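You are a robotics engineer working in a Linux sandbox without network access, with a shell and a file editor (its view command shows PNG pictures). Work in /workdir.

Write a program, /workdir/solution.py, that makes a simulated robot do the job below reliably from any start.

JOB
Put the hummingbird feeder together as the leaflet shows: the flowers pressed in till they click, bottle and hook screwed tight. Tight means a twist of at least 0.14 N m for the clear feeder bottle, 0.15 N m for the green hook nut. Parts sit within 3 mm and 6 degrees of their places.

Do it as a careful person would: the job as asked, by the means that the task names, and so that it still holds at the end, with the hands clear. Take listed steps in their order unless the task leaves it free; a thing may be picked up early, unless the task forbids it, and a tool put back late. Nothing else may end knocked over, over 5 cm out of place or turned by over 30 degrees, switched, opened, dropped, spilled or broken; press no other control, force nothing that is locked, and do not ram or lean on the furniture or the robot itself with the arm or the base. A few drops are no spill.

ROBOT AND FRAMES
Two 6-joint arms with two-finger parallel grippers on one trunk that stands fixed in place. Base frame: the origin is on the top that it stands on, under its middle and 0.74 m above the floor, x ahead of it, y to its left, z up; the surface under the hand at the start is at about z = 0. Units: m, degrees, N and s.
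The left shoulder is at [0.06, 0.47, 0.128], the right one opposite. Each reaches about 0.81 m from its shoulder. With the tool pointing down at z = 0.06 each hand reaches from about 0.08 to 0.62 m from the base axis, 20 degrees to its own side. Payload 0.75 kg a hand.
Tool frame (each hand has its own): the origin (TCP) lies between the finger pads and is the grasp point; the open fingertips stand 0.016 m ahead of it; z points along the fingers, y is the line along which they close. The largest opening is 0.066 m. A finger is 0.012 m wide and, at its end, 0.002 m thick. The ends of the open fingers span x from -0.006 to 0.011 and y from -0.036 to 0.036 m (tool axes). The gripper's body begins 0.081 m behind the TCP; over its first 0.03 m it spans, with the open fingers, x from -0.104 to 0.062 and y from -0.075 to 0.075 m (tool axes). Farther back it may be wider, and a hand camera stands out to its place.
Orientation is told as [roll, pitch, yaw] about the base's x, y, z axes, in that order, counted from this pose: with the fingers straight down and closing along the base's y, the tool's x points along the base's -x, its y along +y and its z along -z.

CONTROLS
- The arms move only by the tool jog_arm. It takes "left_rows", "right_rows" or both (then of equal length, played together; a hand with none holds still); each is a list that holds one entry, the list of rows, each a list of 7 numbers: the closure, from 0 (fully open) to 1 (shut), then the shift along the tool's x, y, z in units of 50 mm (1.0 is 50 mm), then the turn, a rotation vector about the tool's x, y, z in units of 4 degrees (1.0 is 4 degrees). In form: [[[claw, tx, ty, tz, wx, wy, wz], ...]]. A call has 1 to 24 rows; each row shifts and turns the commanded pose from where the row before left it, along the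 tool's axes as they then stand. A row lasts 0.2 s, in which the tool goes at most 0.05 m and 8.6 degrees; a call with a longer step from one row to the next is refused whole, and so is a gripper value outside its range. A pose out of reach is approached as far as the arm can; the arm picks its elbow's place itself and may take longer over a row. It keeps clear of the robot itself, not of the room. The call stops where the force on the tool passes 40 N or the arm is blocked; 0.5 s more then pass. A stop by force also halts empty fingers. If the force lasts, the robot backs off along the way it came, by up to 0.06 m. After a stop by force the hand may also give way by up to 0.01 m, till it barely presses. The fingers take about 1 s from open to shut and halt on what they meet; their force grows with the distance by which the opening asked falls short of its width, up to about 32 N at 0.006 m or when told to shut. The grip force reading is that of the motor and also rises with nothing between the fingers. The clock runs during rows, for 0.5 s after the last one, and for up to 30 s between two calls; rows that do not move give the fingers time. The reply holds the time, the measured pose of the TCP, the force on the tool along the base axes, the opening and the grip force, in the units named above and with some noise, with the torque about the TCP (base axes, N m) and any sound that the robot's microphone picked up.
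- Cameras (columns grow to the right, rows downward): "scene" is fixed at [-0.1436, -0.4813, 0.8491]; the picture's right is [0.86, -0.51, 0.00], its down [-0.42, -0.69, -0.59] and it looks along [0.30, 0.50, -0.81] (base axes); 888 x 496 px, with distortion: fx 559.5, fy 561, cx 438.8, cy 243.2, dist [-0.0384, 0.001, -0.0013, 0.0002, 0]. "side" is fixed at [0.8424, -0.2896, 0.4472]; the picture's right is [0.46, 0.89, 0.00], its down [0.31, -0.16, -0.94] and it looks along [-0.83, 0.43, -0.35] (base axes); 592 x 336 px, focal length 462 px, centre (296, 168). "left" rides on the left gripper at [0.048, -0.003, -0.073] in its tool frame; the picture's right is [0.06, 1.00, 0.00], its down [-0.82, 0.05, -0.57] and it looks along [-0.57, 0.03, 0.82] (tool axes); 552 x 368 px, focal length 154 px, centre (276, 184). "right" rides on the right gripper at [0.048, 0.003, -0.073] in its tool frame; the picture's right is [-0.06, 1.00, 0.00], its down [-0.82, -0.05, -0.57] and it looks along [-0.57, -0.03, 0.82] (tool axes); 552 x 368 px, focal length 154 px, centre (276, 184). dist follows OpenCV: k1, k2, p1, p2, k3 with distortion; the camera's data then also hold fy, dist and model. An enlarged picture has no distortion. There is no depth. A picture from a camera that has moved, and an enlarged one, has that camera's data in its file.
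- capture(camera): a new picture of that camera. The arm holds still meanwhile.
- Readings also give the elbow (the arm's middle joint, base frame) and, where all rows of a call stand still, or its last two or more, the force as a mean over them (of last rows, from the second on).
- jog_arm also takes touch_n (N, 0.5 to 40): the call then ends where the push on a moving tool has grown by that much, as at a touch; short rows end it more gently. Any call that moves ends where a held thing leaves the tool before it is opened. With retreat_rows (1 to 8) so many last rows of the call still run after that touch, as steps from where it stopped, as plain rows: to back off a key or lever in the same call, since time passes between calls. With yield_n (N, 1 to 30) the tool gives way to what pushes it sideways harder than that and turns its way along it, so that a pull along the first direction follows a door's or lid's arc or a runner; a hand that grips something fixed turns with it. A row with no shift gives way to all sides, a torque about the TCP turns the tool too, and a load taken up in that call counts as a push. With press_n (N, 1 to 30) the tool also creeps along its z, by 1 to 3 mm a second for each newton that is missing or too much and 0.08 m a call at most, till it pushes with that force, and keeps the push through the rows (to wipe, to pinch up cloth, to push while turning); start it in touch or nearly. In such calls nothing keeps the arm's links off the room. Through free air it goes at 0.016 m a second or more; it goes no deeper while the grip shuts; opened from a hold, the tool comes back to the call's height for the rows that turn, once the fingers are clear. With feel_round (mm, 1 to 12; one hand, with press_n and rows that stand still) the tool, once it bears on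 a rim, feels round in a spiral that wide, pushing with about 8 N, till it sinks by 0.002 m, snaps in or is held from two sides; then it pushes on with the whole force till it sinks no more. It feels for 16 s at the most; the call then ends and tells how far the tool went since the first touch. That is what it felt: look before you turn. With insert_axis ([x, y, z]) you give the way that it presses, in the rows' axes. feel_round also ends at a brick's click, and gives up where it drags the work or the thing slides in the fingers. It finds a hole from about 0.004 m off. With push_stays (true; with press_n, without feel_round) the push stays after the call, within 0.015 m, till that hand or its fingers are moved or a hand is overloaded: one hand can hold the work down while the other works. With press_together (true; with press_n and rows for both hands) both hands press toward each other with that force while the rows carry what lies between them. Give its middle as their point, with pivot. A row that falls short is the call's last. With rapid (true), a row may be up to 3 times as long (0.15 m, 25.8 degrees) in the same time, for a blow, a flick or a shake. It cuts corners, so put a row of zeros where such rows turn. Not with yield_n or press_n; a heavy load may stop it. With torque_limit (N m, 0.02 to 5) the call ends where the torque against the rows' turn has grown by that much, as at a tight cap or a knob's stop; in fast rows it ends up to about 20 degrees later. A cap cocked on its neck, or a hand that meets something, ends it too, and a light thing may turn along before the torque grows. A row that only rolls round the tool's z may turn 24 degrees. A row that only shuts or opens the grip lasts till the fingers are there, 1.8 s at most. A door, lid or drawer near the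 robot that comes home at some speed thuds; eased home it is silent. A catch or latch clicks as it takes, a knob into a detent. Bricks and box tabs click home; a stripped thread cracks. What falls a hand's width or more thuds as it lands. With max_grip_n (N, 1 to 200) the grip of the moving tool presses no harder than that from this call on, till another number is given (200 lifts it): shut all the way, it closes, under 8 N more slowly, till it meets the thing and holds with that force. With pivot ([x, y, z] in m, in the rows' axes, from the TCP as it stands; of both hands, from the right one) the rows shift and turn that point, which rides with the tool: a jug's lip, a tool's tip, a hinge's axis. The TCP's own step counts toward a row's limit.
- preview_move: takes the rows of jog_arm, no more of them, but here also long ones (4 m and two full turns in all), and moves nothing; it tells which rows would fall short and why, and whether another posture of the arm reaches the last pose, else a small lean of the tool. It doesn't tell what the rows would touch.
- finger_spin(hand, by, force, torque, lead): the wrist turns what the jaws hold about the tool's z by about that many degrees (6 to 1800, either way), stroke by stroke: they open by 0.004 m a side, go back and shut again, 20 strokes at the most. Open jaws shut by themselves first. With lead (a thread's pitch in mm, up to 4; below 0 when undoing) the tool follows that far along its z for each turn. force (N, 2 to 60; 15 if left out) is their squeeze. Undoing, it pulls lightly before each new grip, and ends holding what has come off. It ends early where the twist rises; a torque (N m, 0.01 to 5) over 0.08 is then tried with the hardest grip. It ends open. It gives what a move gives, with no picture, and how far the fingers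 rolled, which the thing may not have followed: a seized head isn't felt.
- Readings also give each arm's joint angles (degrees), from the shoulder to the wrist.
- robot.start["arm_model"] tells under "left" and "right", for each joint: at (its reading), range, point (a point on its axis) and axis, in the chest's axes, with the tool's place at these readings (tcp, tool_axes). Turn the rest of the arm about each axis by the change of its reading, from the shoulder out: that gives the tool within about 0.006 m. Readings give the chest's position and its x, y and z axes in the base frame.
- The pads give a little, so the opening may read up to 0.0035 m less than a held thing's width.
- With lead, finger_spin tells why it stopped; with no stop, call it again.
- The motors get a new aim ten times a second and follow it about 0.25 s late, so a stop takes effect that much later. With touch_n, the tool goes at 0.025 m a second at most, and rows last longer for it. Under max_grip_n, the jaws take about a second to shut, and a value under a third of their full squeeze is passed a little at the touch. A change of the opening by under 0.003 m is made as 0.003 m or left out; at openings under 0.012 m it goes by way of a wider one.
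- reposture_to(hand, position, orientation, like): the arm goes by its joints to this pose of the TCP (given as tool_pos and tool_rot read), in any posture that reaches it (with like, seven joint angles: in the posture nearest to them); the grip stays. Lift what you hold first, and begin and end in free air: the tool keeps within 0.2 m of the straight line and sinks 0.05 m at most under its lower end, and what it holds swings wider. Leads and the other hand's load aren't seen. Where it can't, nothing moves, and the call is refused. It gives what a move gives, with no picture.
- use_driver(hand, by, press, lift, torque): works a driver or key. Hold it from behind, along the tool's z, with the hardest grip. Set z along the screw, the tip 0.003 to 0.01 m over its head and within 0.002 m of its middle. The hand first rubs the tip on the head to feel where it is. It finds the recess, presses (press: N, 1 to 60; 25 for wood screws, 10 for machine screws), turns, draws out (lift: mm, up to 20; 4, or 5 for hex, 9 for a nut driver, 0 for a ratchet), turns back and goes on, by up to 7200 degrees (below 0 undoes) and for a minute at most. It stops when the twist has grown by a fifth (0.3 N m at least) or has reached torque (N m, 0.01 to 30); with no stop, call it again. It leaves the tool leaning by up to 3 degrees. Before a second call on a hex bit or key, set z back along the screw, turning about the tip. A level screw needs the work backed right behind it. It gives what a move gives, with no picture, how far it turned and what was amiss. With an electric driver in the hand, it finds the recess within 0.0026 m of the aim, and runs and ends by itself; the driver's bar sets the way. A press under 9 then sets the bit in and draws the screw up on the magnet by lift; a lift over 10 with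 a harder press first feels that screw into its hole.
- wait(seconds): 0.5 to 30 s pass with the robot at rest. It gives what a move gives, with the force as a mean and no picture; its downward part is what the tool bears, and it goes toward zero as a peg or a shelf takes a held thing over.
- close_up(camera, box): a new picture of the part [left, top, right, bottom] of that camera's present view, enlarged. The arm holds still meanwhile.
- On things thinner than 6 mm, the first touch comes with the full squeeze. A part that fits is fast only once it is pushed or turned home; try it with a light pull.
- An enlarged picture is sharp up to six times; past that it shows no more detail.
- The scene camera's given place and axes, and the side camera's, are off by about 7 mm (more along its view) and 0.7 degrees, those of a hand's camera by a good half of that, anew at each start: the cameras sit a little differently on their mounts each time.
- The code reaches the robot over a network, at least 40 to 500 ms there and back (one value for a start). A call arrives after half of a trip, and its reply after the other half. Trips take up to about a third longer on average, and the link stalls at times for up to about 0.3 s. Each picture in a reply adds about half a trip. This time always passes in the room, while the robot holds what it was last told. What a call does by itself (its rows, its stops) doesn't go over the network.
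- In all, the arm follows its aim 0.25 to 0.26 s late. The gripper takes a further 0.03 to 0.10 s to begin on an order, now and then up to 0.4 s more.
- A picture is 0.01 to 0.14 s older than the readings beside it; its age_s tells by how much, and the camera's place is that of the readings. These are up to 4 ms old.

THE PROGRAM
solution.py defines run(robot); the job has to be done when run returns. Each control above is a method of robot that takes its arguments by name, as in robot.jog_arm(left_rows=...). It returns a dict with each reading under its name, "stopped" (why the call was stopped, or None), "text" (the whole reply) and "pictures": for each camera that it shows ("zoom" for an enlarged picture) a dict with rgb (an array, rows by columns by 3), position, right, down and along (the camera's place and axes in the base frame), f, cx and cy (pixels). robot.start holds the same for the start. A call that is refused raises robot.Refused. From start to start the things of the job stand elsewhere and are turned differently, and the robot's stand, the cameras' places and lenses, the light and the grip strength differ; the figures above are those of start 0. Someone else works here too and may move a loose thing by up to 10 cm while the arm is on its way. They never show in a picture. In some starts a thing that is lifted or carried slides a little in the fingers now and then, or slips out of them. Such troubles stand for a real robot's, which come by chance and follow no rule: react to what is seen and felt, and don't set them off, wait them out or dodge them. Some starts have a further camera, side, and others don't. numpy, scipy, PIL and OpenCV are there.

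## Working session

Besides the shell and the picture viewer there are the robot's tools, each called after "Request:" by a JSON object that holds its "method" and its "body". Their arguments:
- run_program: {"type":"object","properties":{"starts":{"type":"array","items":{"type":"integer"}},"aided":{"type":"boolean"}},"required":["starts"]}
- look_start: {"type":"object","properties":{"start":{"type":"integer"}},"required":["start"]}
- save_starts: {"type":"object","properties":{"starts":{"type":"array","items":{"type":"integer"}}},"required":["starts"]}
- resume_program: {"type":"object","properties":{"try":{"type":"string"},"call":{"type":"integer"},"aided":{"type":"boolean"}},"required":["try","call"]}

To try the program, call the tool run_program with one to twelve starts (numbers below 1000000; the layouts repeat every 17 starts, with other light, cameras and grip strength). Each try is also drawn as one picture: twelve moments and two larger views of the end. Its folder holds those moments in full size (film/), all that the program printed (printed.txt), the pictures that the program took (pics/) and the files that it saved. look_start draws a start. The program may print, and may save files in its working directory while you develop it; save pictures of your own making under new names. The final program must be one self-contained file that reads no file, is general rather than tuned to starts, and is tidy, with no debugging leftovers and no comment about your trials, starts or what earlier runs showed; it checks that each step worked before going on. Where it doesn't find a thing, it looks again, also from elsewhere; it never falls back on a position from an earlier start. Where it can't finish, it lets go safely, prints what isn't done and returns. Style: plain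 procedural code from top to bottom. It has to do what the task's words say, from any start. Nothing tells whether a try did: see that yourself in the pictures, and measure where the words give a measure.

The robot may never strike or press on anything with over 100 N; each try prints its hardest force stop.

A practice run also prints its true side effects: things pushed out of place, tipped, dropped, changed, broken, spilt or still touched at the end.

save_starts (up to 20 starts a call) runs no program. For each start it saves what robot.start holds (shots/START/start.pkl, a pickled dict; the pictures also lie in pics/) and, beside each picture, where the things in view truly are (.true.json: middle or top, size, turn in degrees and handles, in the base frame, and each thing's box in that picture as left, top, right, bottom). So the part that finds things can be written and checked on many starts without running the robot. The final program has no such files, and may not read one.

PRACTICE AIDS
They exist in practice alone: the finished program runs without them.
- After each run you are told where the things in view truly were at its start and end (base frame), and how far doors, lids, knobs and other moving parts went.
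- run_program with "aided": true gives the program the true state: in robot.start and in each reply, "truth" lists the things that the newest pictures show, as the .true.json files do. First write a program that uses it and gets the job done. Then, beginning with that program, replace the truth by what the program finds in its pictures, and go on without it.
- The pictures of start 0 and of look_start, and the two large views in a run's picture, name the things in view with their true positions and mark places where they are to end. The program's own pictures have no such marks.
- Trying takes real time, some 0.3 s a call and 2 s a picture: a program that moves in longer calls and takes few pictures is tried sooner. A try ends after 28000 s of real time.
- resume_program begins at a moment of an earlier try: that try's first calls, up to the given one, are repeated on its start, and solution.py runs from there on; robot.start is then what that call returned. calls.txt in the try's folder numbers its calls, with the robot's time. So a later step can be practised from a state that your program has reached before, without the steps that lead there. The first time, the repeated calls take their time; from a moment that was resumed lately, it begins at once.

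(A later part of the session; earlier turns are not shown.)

```bash
cd /workdir && cat src/50_plan.py src/60_find.py
```

```text
# ---------------------------------------------------------------- keeping clear

HIGH, LOW = 0.19, 0.045
ELBOW_ROOM_ASIDE, ELBOW_ROOM_BEHIND = 0.05, 0.11
PAD = np.array([3.4 * MM, 0.0, TIP])
TRUNK = [(0, 0, 0, 0.06, 0.05), (0, 0, 0, 0.11, 0.035)] + [
    (-0.305 * (z - 0.07), 0, z - 0.02, z + 0.02, 0.028) for z in np.arange(0.12, 0.6, 0.04)]
BULK = {"dish": [(0, 26, 58), (0, 40, 18)], "ring": [(0, 14, 59), (0, 7, 82)], "flower": [(0, 17, 14)],
        "bottle": [(0, 134, 26), (0, 160, 5)], "roof": [(0, 10, 61), (0, 20, 40), (0, 34, 11)],
        "nut": [(0, 19, 13), (0, 52, 13)]}


def hand_balls(width):
    """Balls that cover the hand, in the tool's frame: middle, radius and the room that each should have."""
    half = width / MM / 2
    finger = [(0.5, half + 1, 15, 1.5, 2), (6.5, half + 1, 15, 1.5, 2), (2, half + 3, 4, 6, 3), (1, half + 7, -10, 11, 5),
              (0, half + 12, -28, 16, 8), (0, half + 22, -52, 21, 10)]
    rail = [(x, y, -97, 17, 14) for x in (-14, 14) for y in (20, 59)]
    body = [(50, 0, -76, 17, 14), (42, 0, -105, 20, 14), (-55, 0, -125, 30, 16), (-78, 0, -125, 32, 16),
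            (0, 0, -140, 38, 16), (0, 0, -200, 48, 16)]
    half_hand = np.array(finger + rail, float)
    return np.vstack([half_hand, half_hand * [1, -1, 1, 1, 1], body]) * MM


def obstacles(cell, but=None):
    """What stands about, as upright cylinders: x, y, foot, top and radius.

    The leaflet may stand anywhere before or behind the span of the parts, and leans away from them.
    """
    rows = list(TRUNK)
    for arm in cell["arms"].values():
        x, y, _ = arm["points"][1]
        rows += [(x, y, 0, 0.03, 0.1), (x, y, 0, 0.17, 0.06)]
    for end, way in zip(cell["span"], (-1, 1)):
        rows += [(end + way * (5 + 0.45 * z), 0, z, z + 0.03, 5) for z in np.arange(0, 0.25, 0.03)]
    standing = [(SHAPES[name], where) for name, where in cell["at"].items() if name != but]
    if "dish" in cell["at"] and but != "dish":
        standing += [(shape, cell["at"]["dish"] @ seat) for shape, seat in cell["fitted"]]
    for shape, where in standing:
        x, y, z = where[:3, 3]
        rows += [(x, y, z + low * MM, z + high * MM, radius * MM) for low, high, radius in BULK[shape["name"]]]
    return np.array(rows, float)


def crowding(balls, tool, cylinders):
    """By how far the worst placed ball lacks its room."""
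    middles = place(tool, balls[:, :3])
    sideways = np.linalg.norm(middles[:, None, :2] - cylinders[:, :2], axis=-1) - cylinders[:, 4]
    lengthways = np.maximum(cylinders[:, 2] - middles[:, 2:], middles[:, 2:] - cylinders[:, 3])
    gap = np.hypot(np.maximum(sideways, 0), np.maximum(lengthways, 0)) + np.minimum(np.maximum(sideways, lengthways), 0)
    gap = np.minimum(gap.min(1), np.where(balls[:, 3] > 0.01, middles[:, 2], 1.0))
    return float(max(0.0, (balls[:, 3] + balls[:, 4] - gap).max()))


def overhang(arm, joints):
    """By how much the elbow stands out too far behind or on the arm's own side, where there may be a wall."""
    upper_arm = arm["points"][2] - arm["points"][1]
    for k in (1, 0):
        upper_arm = turn(arm["axes"][k] * (joints[k] - arm["zero"][k])) @ upper_arm
    ahead, aside = upper_arm[0], upper_arm[1] * np.sign(arm["points"][1, 1])
    return max(0.0, np.hypot(aside, max(ahead, 0)) * (aside > 0) - ELBOW_ROOM_ASIDE, -ahead - ELBOW_ROOM_BEHIND)


def joint_room(arm, joints):
    return np.degrees(np.minimum(joints - arm["limits"][:, 0], arm["limits"][:, 1] - joints))


def posture(arm, goal):
    """Joint angles for a true pose of the tool, and how hard the pose is on the arm (0 for easy)."""
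    wrist = place(goal, (0, 0, -0.2)) - arm["points"][1]
    joints = np.radians([0.0, 10.0, 90.0, 0.0, 80.0, 0.0])
    joints[0] = np.radians(wrap(heading(wrist) - heading(chain(arm, joints)[0][:3, 3] - arm["points"][1]))) * arm["axes"][0, 2]
    tool, jacobian = chain(arm, joints)
    roll = heading((tool[:3, :3].T @ swing(goal[:3, 2], tool[:3, 2]) @ goal[:3, :3])[:, 0])
    joints[5] = np.radians(roll) * np.dot(jacobian[3:, 5], tool[:3, 2])
    joints = joints_for(arm, goal, joints) - arm["offsets"]
    joints[5] = wrap(joints[5], 2 * np.pi)
    strain = np.maximum([8, 8, 8, 8, 8, 12] - joint_room(arm, joints), 0).sum() + 0.15 * max(0.0, 45 - np.degrees(joints[2]))
    return joints, strain + 500 * max(0.0, size(wrist) - arm["length"] + 0.004) + 2000 * overhang(arm, joints)


def easiest(arm, choices, width, cylinders, lift=0.0):
    """Of (cost, tool pose) choices, the index of the one with most room that the arm reaches well, also that much higher."""
    balls = hand_balls(width)
    costs = [cost + max(crowding(balls, shifted(tool, UP * up), cylinders) for up in {0.0, lift / 2, lift}) / MM
             for cost, tool in choices]
    best = (np.inf, 0)
    for k in np.argsort(costs):
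        if costs[k] >= best[0]:
            break
        joints, strain = posture(arm, choices[k][1])
        if lift:
            strain = max(strain, posture(arm, shifted(choices[k][1], UP * lift))[1])
        best = min(best, (costs[k] + strain + 0.3 * abs(joints[5] - arm["joints"][5]), k))
    return best[1]


def within_reach(arm, goal):
    """The pose, lowered till the arm reaches it."""
    wrist = place(goal, (0, 0, -0.2)) - arm["points"][1]
    highest = np.sqrt(max((arm["length"] - 0.005) ** 2 - size(wrist[:2]) ** 2, 0.0))
    return shifted(goal, UP * min(0.0, highest - wrist[2]))


def raised(arm, tool, height):
    """The pose lifted as far toward that height as the arm reaches, and moved out till the elbow has room."""
    away = unit(unit((place(tool, (0, 0, -0.2)) - arm["points"][1]) * [1, 1, 0]) + [0.5, 0, 0])
    for distance in np.arange(0, 0.16, 0.01):
        lifted = within_reach(arm, shifted(tool, UP * height + away * distance))
        if overhang(arm, posture(arm, lifted)[0]) == 0:
            break
    return lifted if lifted[2, 3] > tool[2, 3] else tool


def route(arm, stops, by_joints):
    """Joint angles along the way through these poses: slowly and straight to the first and to the last."""
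    path = [arm["joints"]]
    for k, stop in enumerate(stops):
        across = 0 < k < len(stops) - 1
        if across and by_joints:
            change = posture(arm, stop)[0] - path[-1]
            count = int(np.degrees(max(np.abs(change[:3]).max() / 3.5, np.abs(change).max() / 6.5))) + 1
            path += [path[-1] + change * (n + 1) / count for n in range(count)]
        elif size(difference(true_pose(arm, path[-1]), stop)) > 2 * MM:
            path += straight_path(arm, stop, 0.035 if across else 0.02, path[-1])
    return path


def risk_of(arm, path, balls, cylinders):
    """By how much the hand, the elbow or a joint lacks room at the worst point of a path."""
    tools = [true_pose(arm, joints) for joints in path]
    crowded = [crowding(balls, tool, cylinders) for tool in tools]
    elbow = [overhang(arm, joints) for joints in path]
    limits = [max(0.0, 1 - joint_room(arm, joints).min()) * 2 * MM for joints in path]
    leaps = np.abs(np.diff(path, axis=0)).max(initial=0.0)
    return max([max(lack) - max(lack[0], lack[-1]) for lack in (crowded, elbow, limits)] + [0.2 * (leaps - 0.25)])


def travel(cell, arm, goal, floor):
    """Go up, across and down to a pose in free air, with the hand and its load at least floor above the top."""
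    balls, cylinders, best = hand_balls(arm["width"]), obstacles(cell), (np.inf, None)
    if arm["held"]:
        load = place(arm["held"][1], arm["held"][0]["edges"][::7, :3])
        balls = np.vstack([balls, np.c_[load, np.zeros(len(load)), np.full(len(load), 0.012)]])
    balls[:, 4] += 0.008
    for detour, extra in [(d, e) for d in (0.0, 0.07, 0.14) for e in (0.0, 0.03, 0.06, 0.1, 0.14, 0.18)]:
        first, last = [raised(arm, tool, floor + extra - (place(tool, balls[:, :3])[:, 2] - balls[:, 3]).min())
                       for tool in (true_pose(arm), goal)]
        between = within_reach(arm, pose((first[:3, 3] + last[:3, 3]) / 2 + [detour, 0, 0], first[:3, :3]))
        for by_joints in (False, True):
            path = route(arm, [first] + [between] * (detour > 0) + [last, goal], by_joints)
            risk = risk_of(arm, path, balls, cylinders)
            if risk < best[0] - MM:
                best = (risk, path)
        if best[0] < MM:
            break
    if best[0] > 0.025:
        raise Trouble(f"the {arm['hand']} arm has no free way")
    if len(best[1]) > 1:
        follow(arm, best[1][1:])


def tilted(yaw, lean):
    """The tool's orientation at a yaw, its body leaning by so many degrees toward the side of its camera."""
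    return spin(yaw) @ DOWNWARD @ turn([0.0, -np.radians(lean), 0.0])


def rise(arm, height):
    move(arm, within_reach(arm, shifted(true_pose(arm), UP * height)), step=0.012)


def park(cell, arm):
    side = np.sign(arm["points"][1, 1])
    travel(cell, arm, pose((0.28, 0.41 * side, 0.28), tilted(-20 * side, 0)), HIGH)
    if cell["working"] == arm["hand"]:
        cell["working"] = None


def call_up(cell, arm):
    """Make this arm the working one; the other gets out of its way."""
    if cell["working"] not in (None, arm["hand"]):
        park(cell, cell["arms"][cell["working"]])
    cell["working"] = arm["hand"]
    return arm


def stretch(arm, point):
    """How far a point is from the arm's shoulder, seen from above."""
    return np.linalg.norm(np.asarray(point)[..., :2] - arm["points"][1, :2], axis=-1)


def nearest_arm(cell, point, or_busy=False):
    """The arm nearest to a point; unless told otherwise, one with an empty hand."""
    return min(cell["arms"].values(), key=lambda arm: stretch(arm, point) + bool(arm["held"] and not or_busy))


def holder(cell, name):
    return next((arm for arm in cell["arms"].values() if arm["held"] and arm["held"][0]["name"] == name), None)

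# ---------------------------------------------------------------- finding parts

GOOD_FIT = {"dish": 0.5, "ring": 0.45, "flower": 0.5, "bottle": 0.4, "roof": 0.55, "nut": 0.5}
SWEEP = [(0.2, 0.0), (0.15, -0.2), (0.15, 0.2), (0.3, -0.15), (0.3, 0.15), (0.05, -0.3), (0.05, 0.3)]
MAP_PITCH = 5 * MM
MAP = np.stack(np.meshgrid(np.arange(-0.1, 0.45, MAP_PITCH), np.arange(-0.45, 0.45, MAP_PITCH), [0.0]), -1)[:, :, 0]


def taken(cell, shape, point):
    """Whether this place belongs to another part of the same colour, or to the robot."""
    others = {"roof": [("dish", 0.08)], "flower": [("dish", 0.062)], "dish": [("roof", 0.05)],
              "nut": [("ring", 0.09), ("dish", 0.09 if cell["fitted"] else 0.06)]}.get(shape["name"], [])
    return (size(point[:2]) < 0.06 or any(stretch(arm, point) < 0.1 for arm in cell["arms"].values())
            or any(size(cell["at"][name][:2, 3] - point[:2]) < radius for name, radius in others if name in cell["at"]))


def sightings(cell, shape, pictures):
    """Places where the fixed cameras' pictures seem to show a part, the likeliest first."""
    found = []
    for picture in pictures:
        view = view_of(picture, camera_of(picture), balance_of(picture))
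        for score, point in likely_places(shape, view, (0.15, 0.0), 0.42, shape["rest"], 8 if shape is FLOWER else 4):
            if score > 0.35 and not taken(cell, shape, point) and stretch(nearest_arm(cell, point, True), point) < 0.6:
                share = fit_afresh(shape, pose(point), view, (0.02, 0.02, 0.01, 1, 1, 20))[1]
                found.append((score + share, point))
    return [point for merit, point in sorted(found, key=lambda entry: -entry[0])]


def fixed_pictures(cell):
    if cell["working"]:
        park(cell, cell["arms"][cell["working"]])
    return [cell["robot"].capture(camera=name)["pictures"][name]
            for name in ("scene", "side") if name in cell["robot"].start["pictures"]]


def spot(arm, shape, where, view, afresh=False, others=()):
    """Fit a standing part in a view. Returns its pose, or None if it is not there."""
    others = held_parts(arm) + list(others)
    found, share = fit_near(shape, where, view, slack_for(arm, shape, 0.01), others)
    if afresh or share < GOOD_FIT[shape["name"]] + 0.2:
        again = fit_afresh(shape, upright(where), view, slack_for(arm, shape, 0.02), others)
        if again[1] > share + 0.02:
            found, share = again
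    if share < GOOD_FIT[shape["name"]] or abs(found[2, 3] - shape["rest"]) > 0.03:
        return None
    found = level(arm, shape, found, shape["rest"])
    view["camera"] = true_pose(arm) @ arm["mount"]
    return found


def measure(arm, shape, where, afresh=False):
    """Fit a standing part in a new close view."""
    return spot(arm, shape, where, look(arm, extent(shape, where, 14 * MM if afresh else 8 * MM)), afresh)


def overview(cell, arm):
    """A whole view from the hand's camera. Notes where it shows the top bare."""
    view = look(arm)
    pixels, depth = project(view, MAP)
    bare, wood = [inside(view, pixels) & (depth > 0.02) & (sample(colour(view, tint), pixels) > 0.5) for tint in ("table", "wood")]
    cell["bare"] = (cell["bare"] | bare) & ~wood
    return view


def look_from_above(cell, arm, shape, point):
    """Search round a place with the hand's camera. Returns the part's pose or None."""
    middle = np.r_[point[:2], shape["rest"] + shape["solids"][:, 3].max()]
    distance = 0.07 if middle[2] > 0.1 else 0.16
    choices = [(0.1 * lean + 40 * abs(aside), pose(middle, tilted(yaw, lean)) @ pose((-0.01, aside, -distance)))
               for yaw in range(0, 360, 30) for lean in (0, 20, 40) for aside in (0.0, -0.09, 0.09)]
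    travel(cell, arm, choices[easiest(arm, choices, arm["width"], obstacles(cell))][1], 0.12)
    places = likely_places(shape, overview(cell, arm), point, 0.135, shape["rest"], 8 if shape is FLOWER else 3)
    places = [(score - size(at[:2] - point[:2]), at) for score, at in places if score > 0.3 and not taken(cell, shape, at)]
    for _, at in sorted(places, key=lambda entry: -entry[0])[:3]:
        where = measure(arm, shape, pose(at), afresh=True)
        if where is not None:
            return where
    return None


def find(cell, shape, arm=None):
    """Find a standing part: where it was last seen, then where the fixed cameras show it, then all over the top."""
    name = shape["name"]
    for stage in range(3):
        if stage == 0:
            points = [cell["at"][name][:3, 3]] if name in cell["at"] else []
        elif stage == 1:
            points = sightings(cell, shape, fixed_pictures(cell))[:3]
        else:
            points = [np.array(point) for point in SWEEP]
        for point in points:
            seeker = arm if arm and stretch(arm, point) < 0.66 else nearest_arm(cell, point)
            where = look_from_above(cell, call_up(cell, seeker), shape, point)
            if where is not None:
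                cell["at"][name] = where
                return where
    raise Trouble(f"the {name} was not found")


def find_to_take(cell, shape):
    """Find a standing part with the empty hand that is nearest to it. Returns that arm."""
    arm = nearest_arm(cell, find(cell, shape)[:3, 3])
    if arm["hand"] != cell["working"]:
        find(cell, shape, arm)
    return call_up(cell, arm)


def follow_part(cell, arm, shape):
    """Measure a standing part again."""
    where = measure(arm, shape, cell["at"][shape["name"]])
    if where is None:
        raise Trouble(f"the {shape['name']} is no longer where it stood")
    cell["at"][shape["name"]] = where
    return where


def measure_held(arm, view):
    """Fit the held part in a view. Returns whether it is there."""
    shape, hold = arm["held"]
    tool = view["camera"] @ inverse(arm["mount"])
    where, share = fit(shape, tool @ hold, view, (3, 1.5, 1), HELD_SLACK)
    if share < GOOD_FIT[shape["name"]] + 0.15:
        wide = (0.01, 0.01, 0.01, 10.0, 10.0, 15.0)
        again = fit(shape, tool @ hold, view, (12, 6, 3), wide, by_colour=True)[0]
        where, share = max((where, share), fit(shape, again, view, (3, 1.5, 1), wide), key=lambda entry: entry[1])
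    if share > GOOD_FIT[shape["name"]]:
        arm["held"] = (shape, inverse(tool) @ where)
    return share > GOOD_FIT[shape["name"]]


def check_held(arm):
    if not any(measure_held(arm, look(arm, extent(*held_parts(arm)[0], margin))) for margin in (6 * MM, 16 * MM)):
        raise Trouble(f"the {arm['held'][0]['name']} is not in the hand as it was gripped")


def check_both(cell, arm, seat):
    """Fit the held part and the feeder in one view. Returns how far the part is from its seat (in the dish's frame)."""
    view = look(arm, np.vstack([extent(cell["feeder"], cell["at"]["dish"]), extent(*held_parts(arm)[0])]))
    if not measure_held(arm, view):
        check_held(arm)
    dish = spot(arm, cell["feeder"], cell["at"]["dish"], view)
    if dish is None:
        dish = measure(arm, cell["feeder"], cell["at"]["dish"], afresh=True)
    if dish is None:
        raise Trouble("the dish is no longer where it stood")
    cell["at"]["dish"] = dish
    return held_parts(arm)[0][1][:3, 3] - (dish @ seat)[:3, 3]


def inspect(cell, arm, shape, seat):
    """Look for a part about that seat on the feeder, and again from a bit higher. Returns its pose in the dish's frame."""
    for attempt in range(3):
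        if attempt:
            rise(arm, 0.015)
        dish = cell["at"]["dish"]
        view = look(arm, np.vstack([extent(cell["feeder"], dish), extent(shape, dish @ seat)]))
        dish = spot(arm, cell["feeder"], dish, view, others=[(shape, dish @ seat)])
        if dish is not None:
            cell["at"]["dish"] = dish
            slack = (1.5 * MM, 1.5 * MM, 4 * MM, 3, 3, 10)
            where, share = fit(shape, dish @ seat, view, (4, 2, 1.2, 1), slack, [(cell["feeder"], dish)])
            if share > GOOD_FIT[shape["name"]]:
                return inverse(dish) @ where
    if dish is None:
        raise Trouble("the dish is no longer where it stood")
    return None
```

```bash
cd /workdir && cat src/65_handle.py
```

```text
# ---------------------------------------------------------------- handling parts

# How wide the fingers open for a part, how wide it is between them, and how far they sink round it.
GRIPS = {"dish": (0.048, 0.035, 0.016), "ring": (0.016, 0.006, 0.016), "flower": (0.04, 0.026, 0.009),
         "bottle": (FULL_OPENING, 0.051, 0.04), "roof": (0.04, 0.0215, 0.014), "nut": (0.04, 0.024, 0.02)}
STUD_GRIP = (0.03, 0.007, 0.012)
BOTTLE_GRIP, NUT_GRIP, HOOK_GRIP = 0.105, 0.0205, 0.0375


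def tip_hold(height, yaw, lean):
    """The tool in a part's frame, with its fingertips round the part's axis and no lower than that height."""
    return pose(UP * (height + 5 * MM * np.sin(np.radians(abs(lean)))), tilted(yaw, lean)) @ pose(-PAD)


def axial_holds(height, yaws):
    """Holds in which the wrist rolls about the part's axis."""
    return [(0.0, pose(UP * height, tilted(yaw, 0))) for yaw in yaws]


BOTTLE_HOLDS = [(0.1 * abs(lean - 15), tip_hold(0.1, yaw, lean)) for yaw in range(0, 360, 15) for lean in (0, 15, 30, 45)]


def take(cell, arm, shape, holds, grip=None):
    """Grip a standing part with the easiest of these (cost, tool in the part's frame) holds, and lift it."""
    name = shape["name"]
    opening, width, above = arm["gripping"] = grip or GRIPS[name]
    choices = [(cost, upright(cell["at"][name]) @ hold) for cost, hold in holds]
    cylinders = obstacles(cell, name)
    k = easiest(arm, choices, opening, cylinders, above + 0.025)
    if crowding(hand_balls(opening) * [1, 1, 1, 1, 0], choices[k][1], cylinders[cylinders[:, 4] < 1]) > 3 * MM:
        raise Trouble(f"there is no room to grip the {name}")
    set_opening(arm, opening)
    travel(cell, arm, within_reach(arm, shifted(choices[k][1], UP * (above + 0.025))), LOW)
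    for height in (above + 0.004, 0.004, 0.0, 0.0):
        goal = shifted(upright(follow_part(cell, arm, shape)) @ holds[k][1], UP * height)
        off = place(goal, PAD) - place(true_pose(arm), PAD)
        if height == 0.0 and size(off[:2]) < 1.2 * MM and abs(off[2]) < 1.5 * MM:
            break
        if size(off) > 4 * MM:
            move(arm, goal, step=0.012)
        trim(arm, goal, PAD, *((1.5 * MM, 2.5 * MM) if height else (0.8 * MM, 1.2 * MM)), tries=2 if height else 5)
    set_opening(arm, 0.0)
    jog(arm, still(arm, 2))
    if abs(arm["width"] - width) > 4 * MM:
        let_go(arm, opening, above + 0.02)
        raise Trouble(f"the fingers did not close on the {name}")
    stood = cell["at"].pop(name)
    arm.update(held=(shape, inverse(true_pose(arm)) @ upright(stood)), held_width=arm["width"], taken_at=stood)
    move(arm, within_reach(arm, shifted(true_pose(arm), UP * 0.022)), step=0.006)
    check_held(arm)


def let_go(arm, opening, height):
    set_opening(arm, opening)
    arm["held"] = None
    rise(arm, height)


def put_down(cell, arm, point):
    """Stand the held part on the bare top."""
    shape, hold = arm["held"]
    opening, _, above = arm["gripping"]
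    choices = [(0.0, pose(point, spin(yaw)) @ inverse(hold)) for yaw in range(0, 360, 15)]
    goal = choices[easiest(arm, choices, opening, obstacles(cell), 0.03)][1]
    travel(cell, arm, shifted(goal, UP * 0.008), 0.025)
    measure_held(arm, look(arm, extent(*held_parts(arm)[0])))
    touch_down(arm, held_parts(arm)[0][1][2, 3] + 4 * MM)
    ease_off(arm, true_pose(arm))
    cell["at"][shape["name"]] = held_parts(arm)[0][1]
    let_go(arm, opening, above + 0.02)


def aim_over(cell, arm, seat, height, tolerance, tries):
    """Bring the held part that high over its seat (in the dish's frame). Only the ring is turned to suit it."""
    shape, where = held_parts(arm)[0]
    target = shifted(cell["at"]["dish"] @ seat, UP * height)
    if shape is not RING:
        target = pose(target[:3, 3], swing(where[:3, 2], target[:3, 2]) @ where[:3, :3])
    goal, lead = target @ inverse(arm["held"][1]), arm["held"][1][:3, 3]
    if size(target[:3, 3] - where[:3, 3]) > 4 * MM:
        move(arm, goal, step=0.012)
    trim(arm, goal, lead, flat=tolerance, tall=1.6 * MM, tries=tries)


def line_up(cell, arm, seat, heights, tolerance):
    """Bring the held part over its seat, lower and lower, till it is seen to be in line."""
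    for height in heights + heights[-1:] * 3:
        last = height == heights[-1]
        aim_over(cell, arm, seat, height, tolerance * (0.8 if last else 1.5), 7 if last else 2)
        off = check_both(cell, arm, seat)
        if last and size(off[:2]) < tolerance:
            break
    return off


def enter(cell, arm, seat, mouth, tolerance):
    """Let the held part down into its opening, whose mouth is that high over the seat; lift and try again if it misses."""
    for _ in range(6):
        off = line_up(cell, arm, seat, [mouth + 3 * MM], tolerance)
        touch_down(arm, off[2] - mouth + 4 * MM)
        off = check_both(cell, arm, seat)
        if off[2] < mouth - 1.6 * MM:
            return off
        sink(arm, -5 * MM)
    raise Trouble(f"the {arm['held'][0]['name']} did not go in")


def carry_over(cell, arm, seats, height):
    """Carry the held part to the easiest of these (cost, seat) choices, and stop that far above it. Returns the seat."""
    choices = [(cost, upright(cell["at"]["dish"]) @ seat @ inverse(arm["held"][1])) for cost, seat in seats]
    k = easiest(arm, choices, GRIPS[arm["held"][0]["name"]][0], obstacles(cell), height)
    travel(cell, arm, within_reach(arm, shifted(choices[k][1], UP * height)), LOW)
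    check_both(cell, arm, seats[k][1])
    return seats[k][1]


def add_to_feeder(cell, shape, seat):
    cell["fitted"].append((shape, seat))
    cell.update(feeder=joined(cell["feeder"], shape, seat), loose=None)


# ---------------------------------------------------------------- screwing

TIGHT = 0.23


def with_room_to_roll(cell, arm, height):
    """Seats at that height, each with a cost that grows as the wrist has less room to roll clockwise from it."""
    seats = [pose(UP * height, spin(yaw)) for yaw in range(0, 360, 15)]
    tools = [upright(cell["at"]["dish"]) @ seat @ inverse(arm["held"][1]) for seat in seats]
    return [(6 * roll_sense(arm) * posture(arm, tool)[0][ROLL], seat) for tool, seat in zip(tools, seats)]


def regrip(arm, height, degrees=None, beside=0.0):
    """Open, roll the wrist (all the way back, if not told) and grip the part on the feeder anew along its axis."""
    shape, where = held_parts(arm)[0]
    set_opening(arm, GRIPS[shape["name"]][0])
    for rolled in (False, True):
        goal = pose(where[:3, 3] + UP * height, tilted(heading(true_pose(arm)[:3, 1]) - 90, 0)) @ pose((-beside, 0, 0))
        if size(difference(true_pose(arm), goal) * [1, 1, 1, 0.05, 0.05, 0]) > 4 * MM:
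            move(arm, goal, step=0.008)
        if not rolled:
            roll(arm, roll_room(arm) - 335 if degrees is None else degrees, 16)
    trim(arm, goal, flat=1.4 * MM, tall=1.8 * MM, tilt=1.3, tries=5)
    set_opening(arm, 0.0)
    arm.update(held=(shape, inverse(true_pose(arm)) @ where), held_width=arm["width"])


def run_down(cell, arm, seat, grip_height, force):
    """Turn the held part clockwise, stroke by stroke, till it is felt and seen to have met its seat."""
    before = np.inf
    for _ in range(7):
        stance, met = true_pose(arm), False
        while roll_room(arm) > 30 and not met:
            bear_down(arm, stance, force, 2)
            met = roll(arm, min(roll_room(arm), 130), 6, torque_limit=0.08)["stopped"] or twist(arm) > 0.12
        ease_off(arm, stance)
        height = check_both(cell, arm, seat)[2]
        if height < 1.5 * MM and (met or height > before - 0.7 * MM):
            return
        before = height
        regrip(arm, grip_height)
    raise Trouble(f"the {arm['held'][0]['name']} did not screw down")


def tighten(arm, force):
    """Twist in small steps, pressing ever harder so that the feeder cannot turn along. Returns whether it got tight."""
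    stance, twists, tight = true_pose(arm), [0.0], False
    bear_down(arm, stance, force)
    while not tight and roll_room(arm) > 3 and len(twists) < 24:
        roll(arm, min(roll_room(arm), 2.0 if twists[-1] > 0.14 else 4.0), 1.5)
        twists.append(twist(arm))
        tight = np.mean(twists[-2:]) > TIGHT or len(twists) > 10 and np.mean(twists[-6:]) > 0.85 * TIGHT
        bear_down(arm, stance, force + min(sum(t > 0.14 for t in twists), 5), 0 if tight else 1)
    ease_off(arm, stance)
    return tight


# ---------------------------------------------------------------- making room to work

# How far from an arm's shoulder the feeder may stand for that arm to fit each part.
WORKING_REACH = {"ring": 0.63, "flower": 0.56, "bottle": 0.55, "roof": 0.595, "nut": 0.512}
NUT_CLEARANCE = 0.155


def breadth(cell, name):
    return max(row[2] for row in BULK["ring" if name == "dish" and cell["fitted"] else name]) * MM


def room_on_top(cell, but):
    """For each place of the map, how far the bare top reaches round it once these parts are gone."""
    bare = cell["bare"].copy()
    for name, where in cell["at"].items():
        distance = np.linalg.norm(MAP[..., :2] - where[:2, 3], axis=-1)
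        radius = breadth(cell, name)
        bare = bare | (distance < radius + 0.012) if name in but else bare & (distance > radius)
    bare = cv2.morphologyEx(np.uint8(bare), cv2.MORPH_CLOSE, np.ones((3, 3)))
    return cv2.distanceTransform(np.pad(bare, 1), cv2.DIST_L2, 5)[1:-1, 1:-1] * MAP_PITCH


def unfitness(cell, points):
    """By how much the feeder would stand amiss at these places for the arms to fit the parts that are left."""
    lacks = [0.125 - np.linalg.norm(points[..., :2], axis=-1), points[..., 0] - cell["span"][1] + 0.06]
    for name, reach in WORKING_REACH.items():
        if name in cell["at"] or holder(cell, name):
            lacks.append(stretch(holder(cell, name) or nearest_arm(cell, cell["at"][name][:3, 3], True), points) - reach)
    return np.max(lacks, axis=0)


def best_place(near, lack):
    """The place of the map that lacks least, and is nearest to a point."""
    costs = np.linalg.norm(MAP - near * [1, 1, 0], axis=-1) + 20 * lack
    return MAP[np.unravel_index(costs.argmin(), costs.shape)]


def put_aside(cell, arm, keep_off=()):
    """Stand the held part on a free place near where it was taken, away from these (place, distance) pairs."""
    radius = breadth(cell, arm["held"][0]["name"])
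    lack = np.maximum(max(radius + 0.015, 0.045) - room_on_top(cell, ()), 0) + np.maximum(stretch(arm, MAP) - 0.47, 0)
    lack += np.maximum(MAP[..., 0] - cell["span"][1] + max(radius, 0.04), 0)
    keep_off = [*keep_off, (np.zeros(3), 0.15), (arm["points"][1], 0.26)]
    keep_off += [(cell["at"][name][:3, 3], 0.13) for name in ("bottle", "dish") if name in cell["at"]]
    for point, distance in keep_off:
        lack += np.maximum(distance - np.linalg.norm(MAP[..., :2] - point[:2], axis=-1), 0)
    put_down(cell, arm, best_place(arm["taken_at"][:3, 3], lack))


def can_take(cell, name):
    """Whether a part stands within reach of an empty hand."""
    return name in cell["at"] and stretch(nearest_arm(cell, cell["at"][name][:3, 3]), cell["at"][name][:3, 3]) < 0.57


def move_nut(cell, feeder_places):
    """Stand the nut where a hand can come straight down on it past the roof."""
    holds = [(0.1 * abs(lean), tip_hold(4 * MM, yaw, lean)) for yaw in range(0, 360, 30) for lean in (0, 20, 35, -20)]
    arm = find_to_take(cell, NUT)
    take(cell, arm, NUT, holds)
    put_aside(cell, arm, [(point, NUT_CLEARANCE + 0.02) for point in feeder_places])


def move_feeder(cell):
    """Stand the feeder where the arms can work on it."""
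    gone = ("dish", "nut") if can_take(cell, "nut") else ("dish",)
    stood = cell["at"]["dish"][:3, 3]
    point = best_place(stood, np.maximum(unfitness(cell, MAP) + 0.012, 0) + np.maximum(0.092 - room_on_top(cell, gone), 0))
    if "nut" in gone and size(cell["at"]["nut"][:2, 3] - point[:2]) < 0.11:
        move_nut(cell, [point, stood])
    arm = find_to_take(cell, cell["feeder"])
    if unfitness(cell, cell["at"]["dish"][:3, 3]) < -0.006:
        return
    fitted = [shape["name"] for shape, _ in cell["fitted"]]
    if "roof" in fitted:
        holds = [(0.1 * lean, tip_hold(NUT_SEAT + 2.5 * MM, yaw, lean)) for yaw in range(0, 360, 30) for lean in (0, 20)]
        take(cell, arm, cell["feeder"], holds, STUD_GRIP)
    elif "bottle" in fitted:
        take(cell, arm, cell["feeder"], [(cost, pose(UP * BOTTLE_SEAT) @ hold) for cost, hold in BOTTLE_HOLDS], GRIPS["bottle"])
    else:
        take(cell, arm, cell["feeder"], [(0.0, tip_hold(30 * MM, yaw, 0)) for yaw in range(0, 360, 90)])
    put_down(cell, arm, point)


def make_room(cell):
    """Move the feeder and the nut if they stand amiss for what is left to do. Returns whether they did."""
    far = unfitness(cell, cell["at"]["dish"][:3, 3]) > 0 and can_take(cell, "dish")
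    if far:
        move_feeder(cell)
    near = can_take(cell, "nut") and size(cell["at"]["nut"][:2, 3] - cell["at"]["dish"][:2, 3]) < NUT_CLEARANCE
    if near:
        move_nut(cell, [cell["at"]["dish"][:3, 3]])
    return far or near


def fetch(cell, shape, holds):
    """Find a part and take it, unless a hand holds it already, with room made to fit it. Returns the arm that has it."""
    arm = holder(cell, shape["name"])
    if arm:
        make_room(cell)
        return call_up(cell, arm)
    arm = find_to_take(cell, shape)
    if make_room(cell):
        arm = find_to_take(cell, shape)
    take(cell, arm, shape, holds)
    return arm
```

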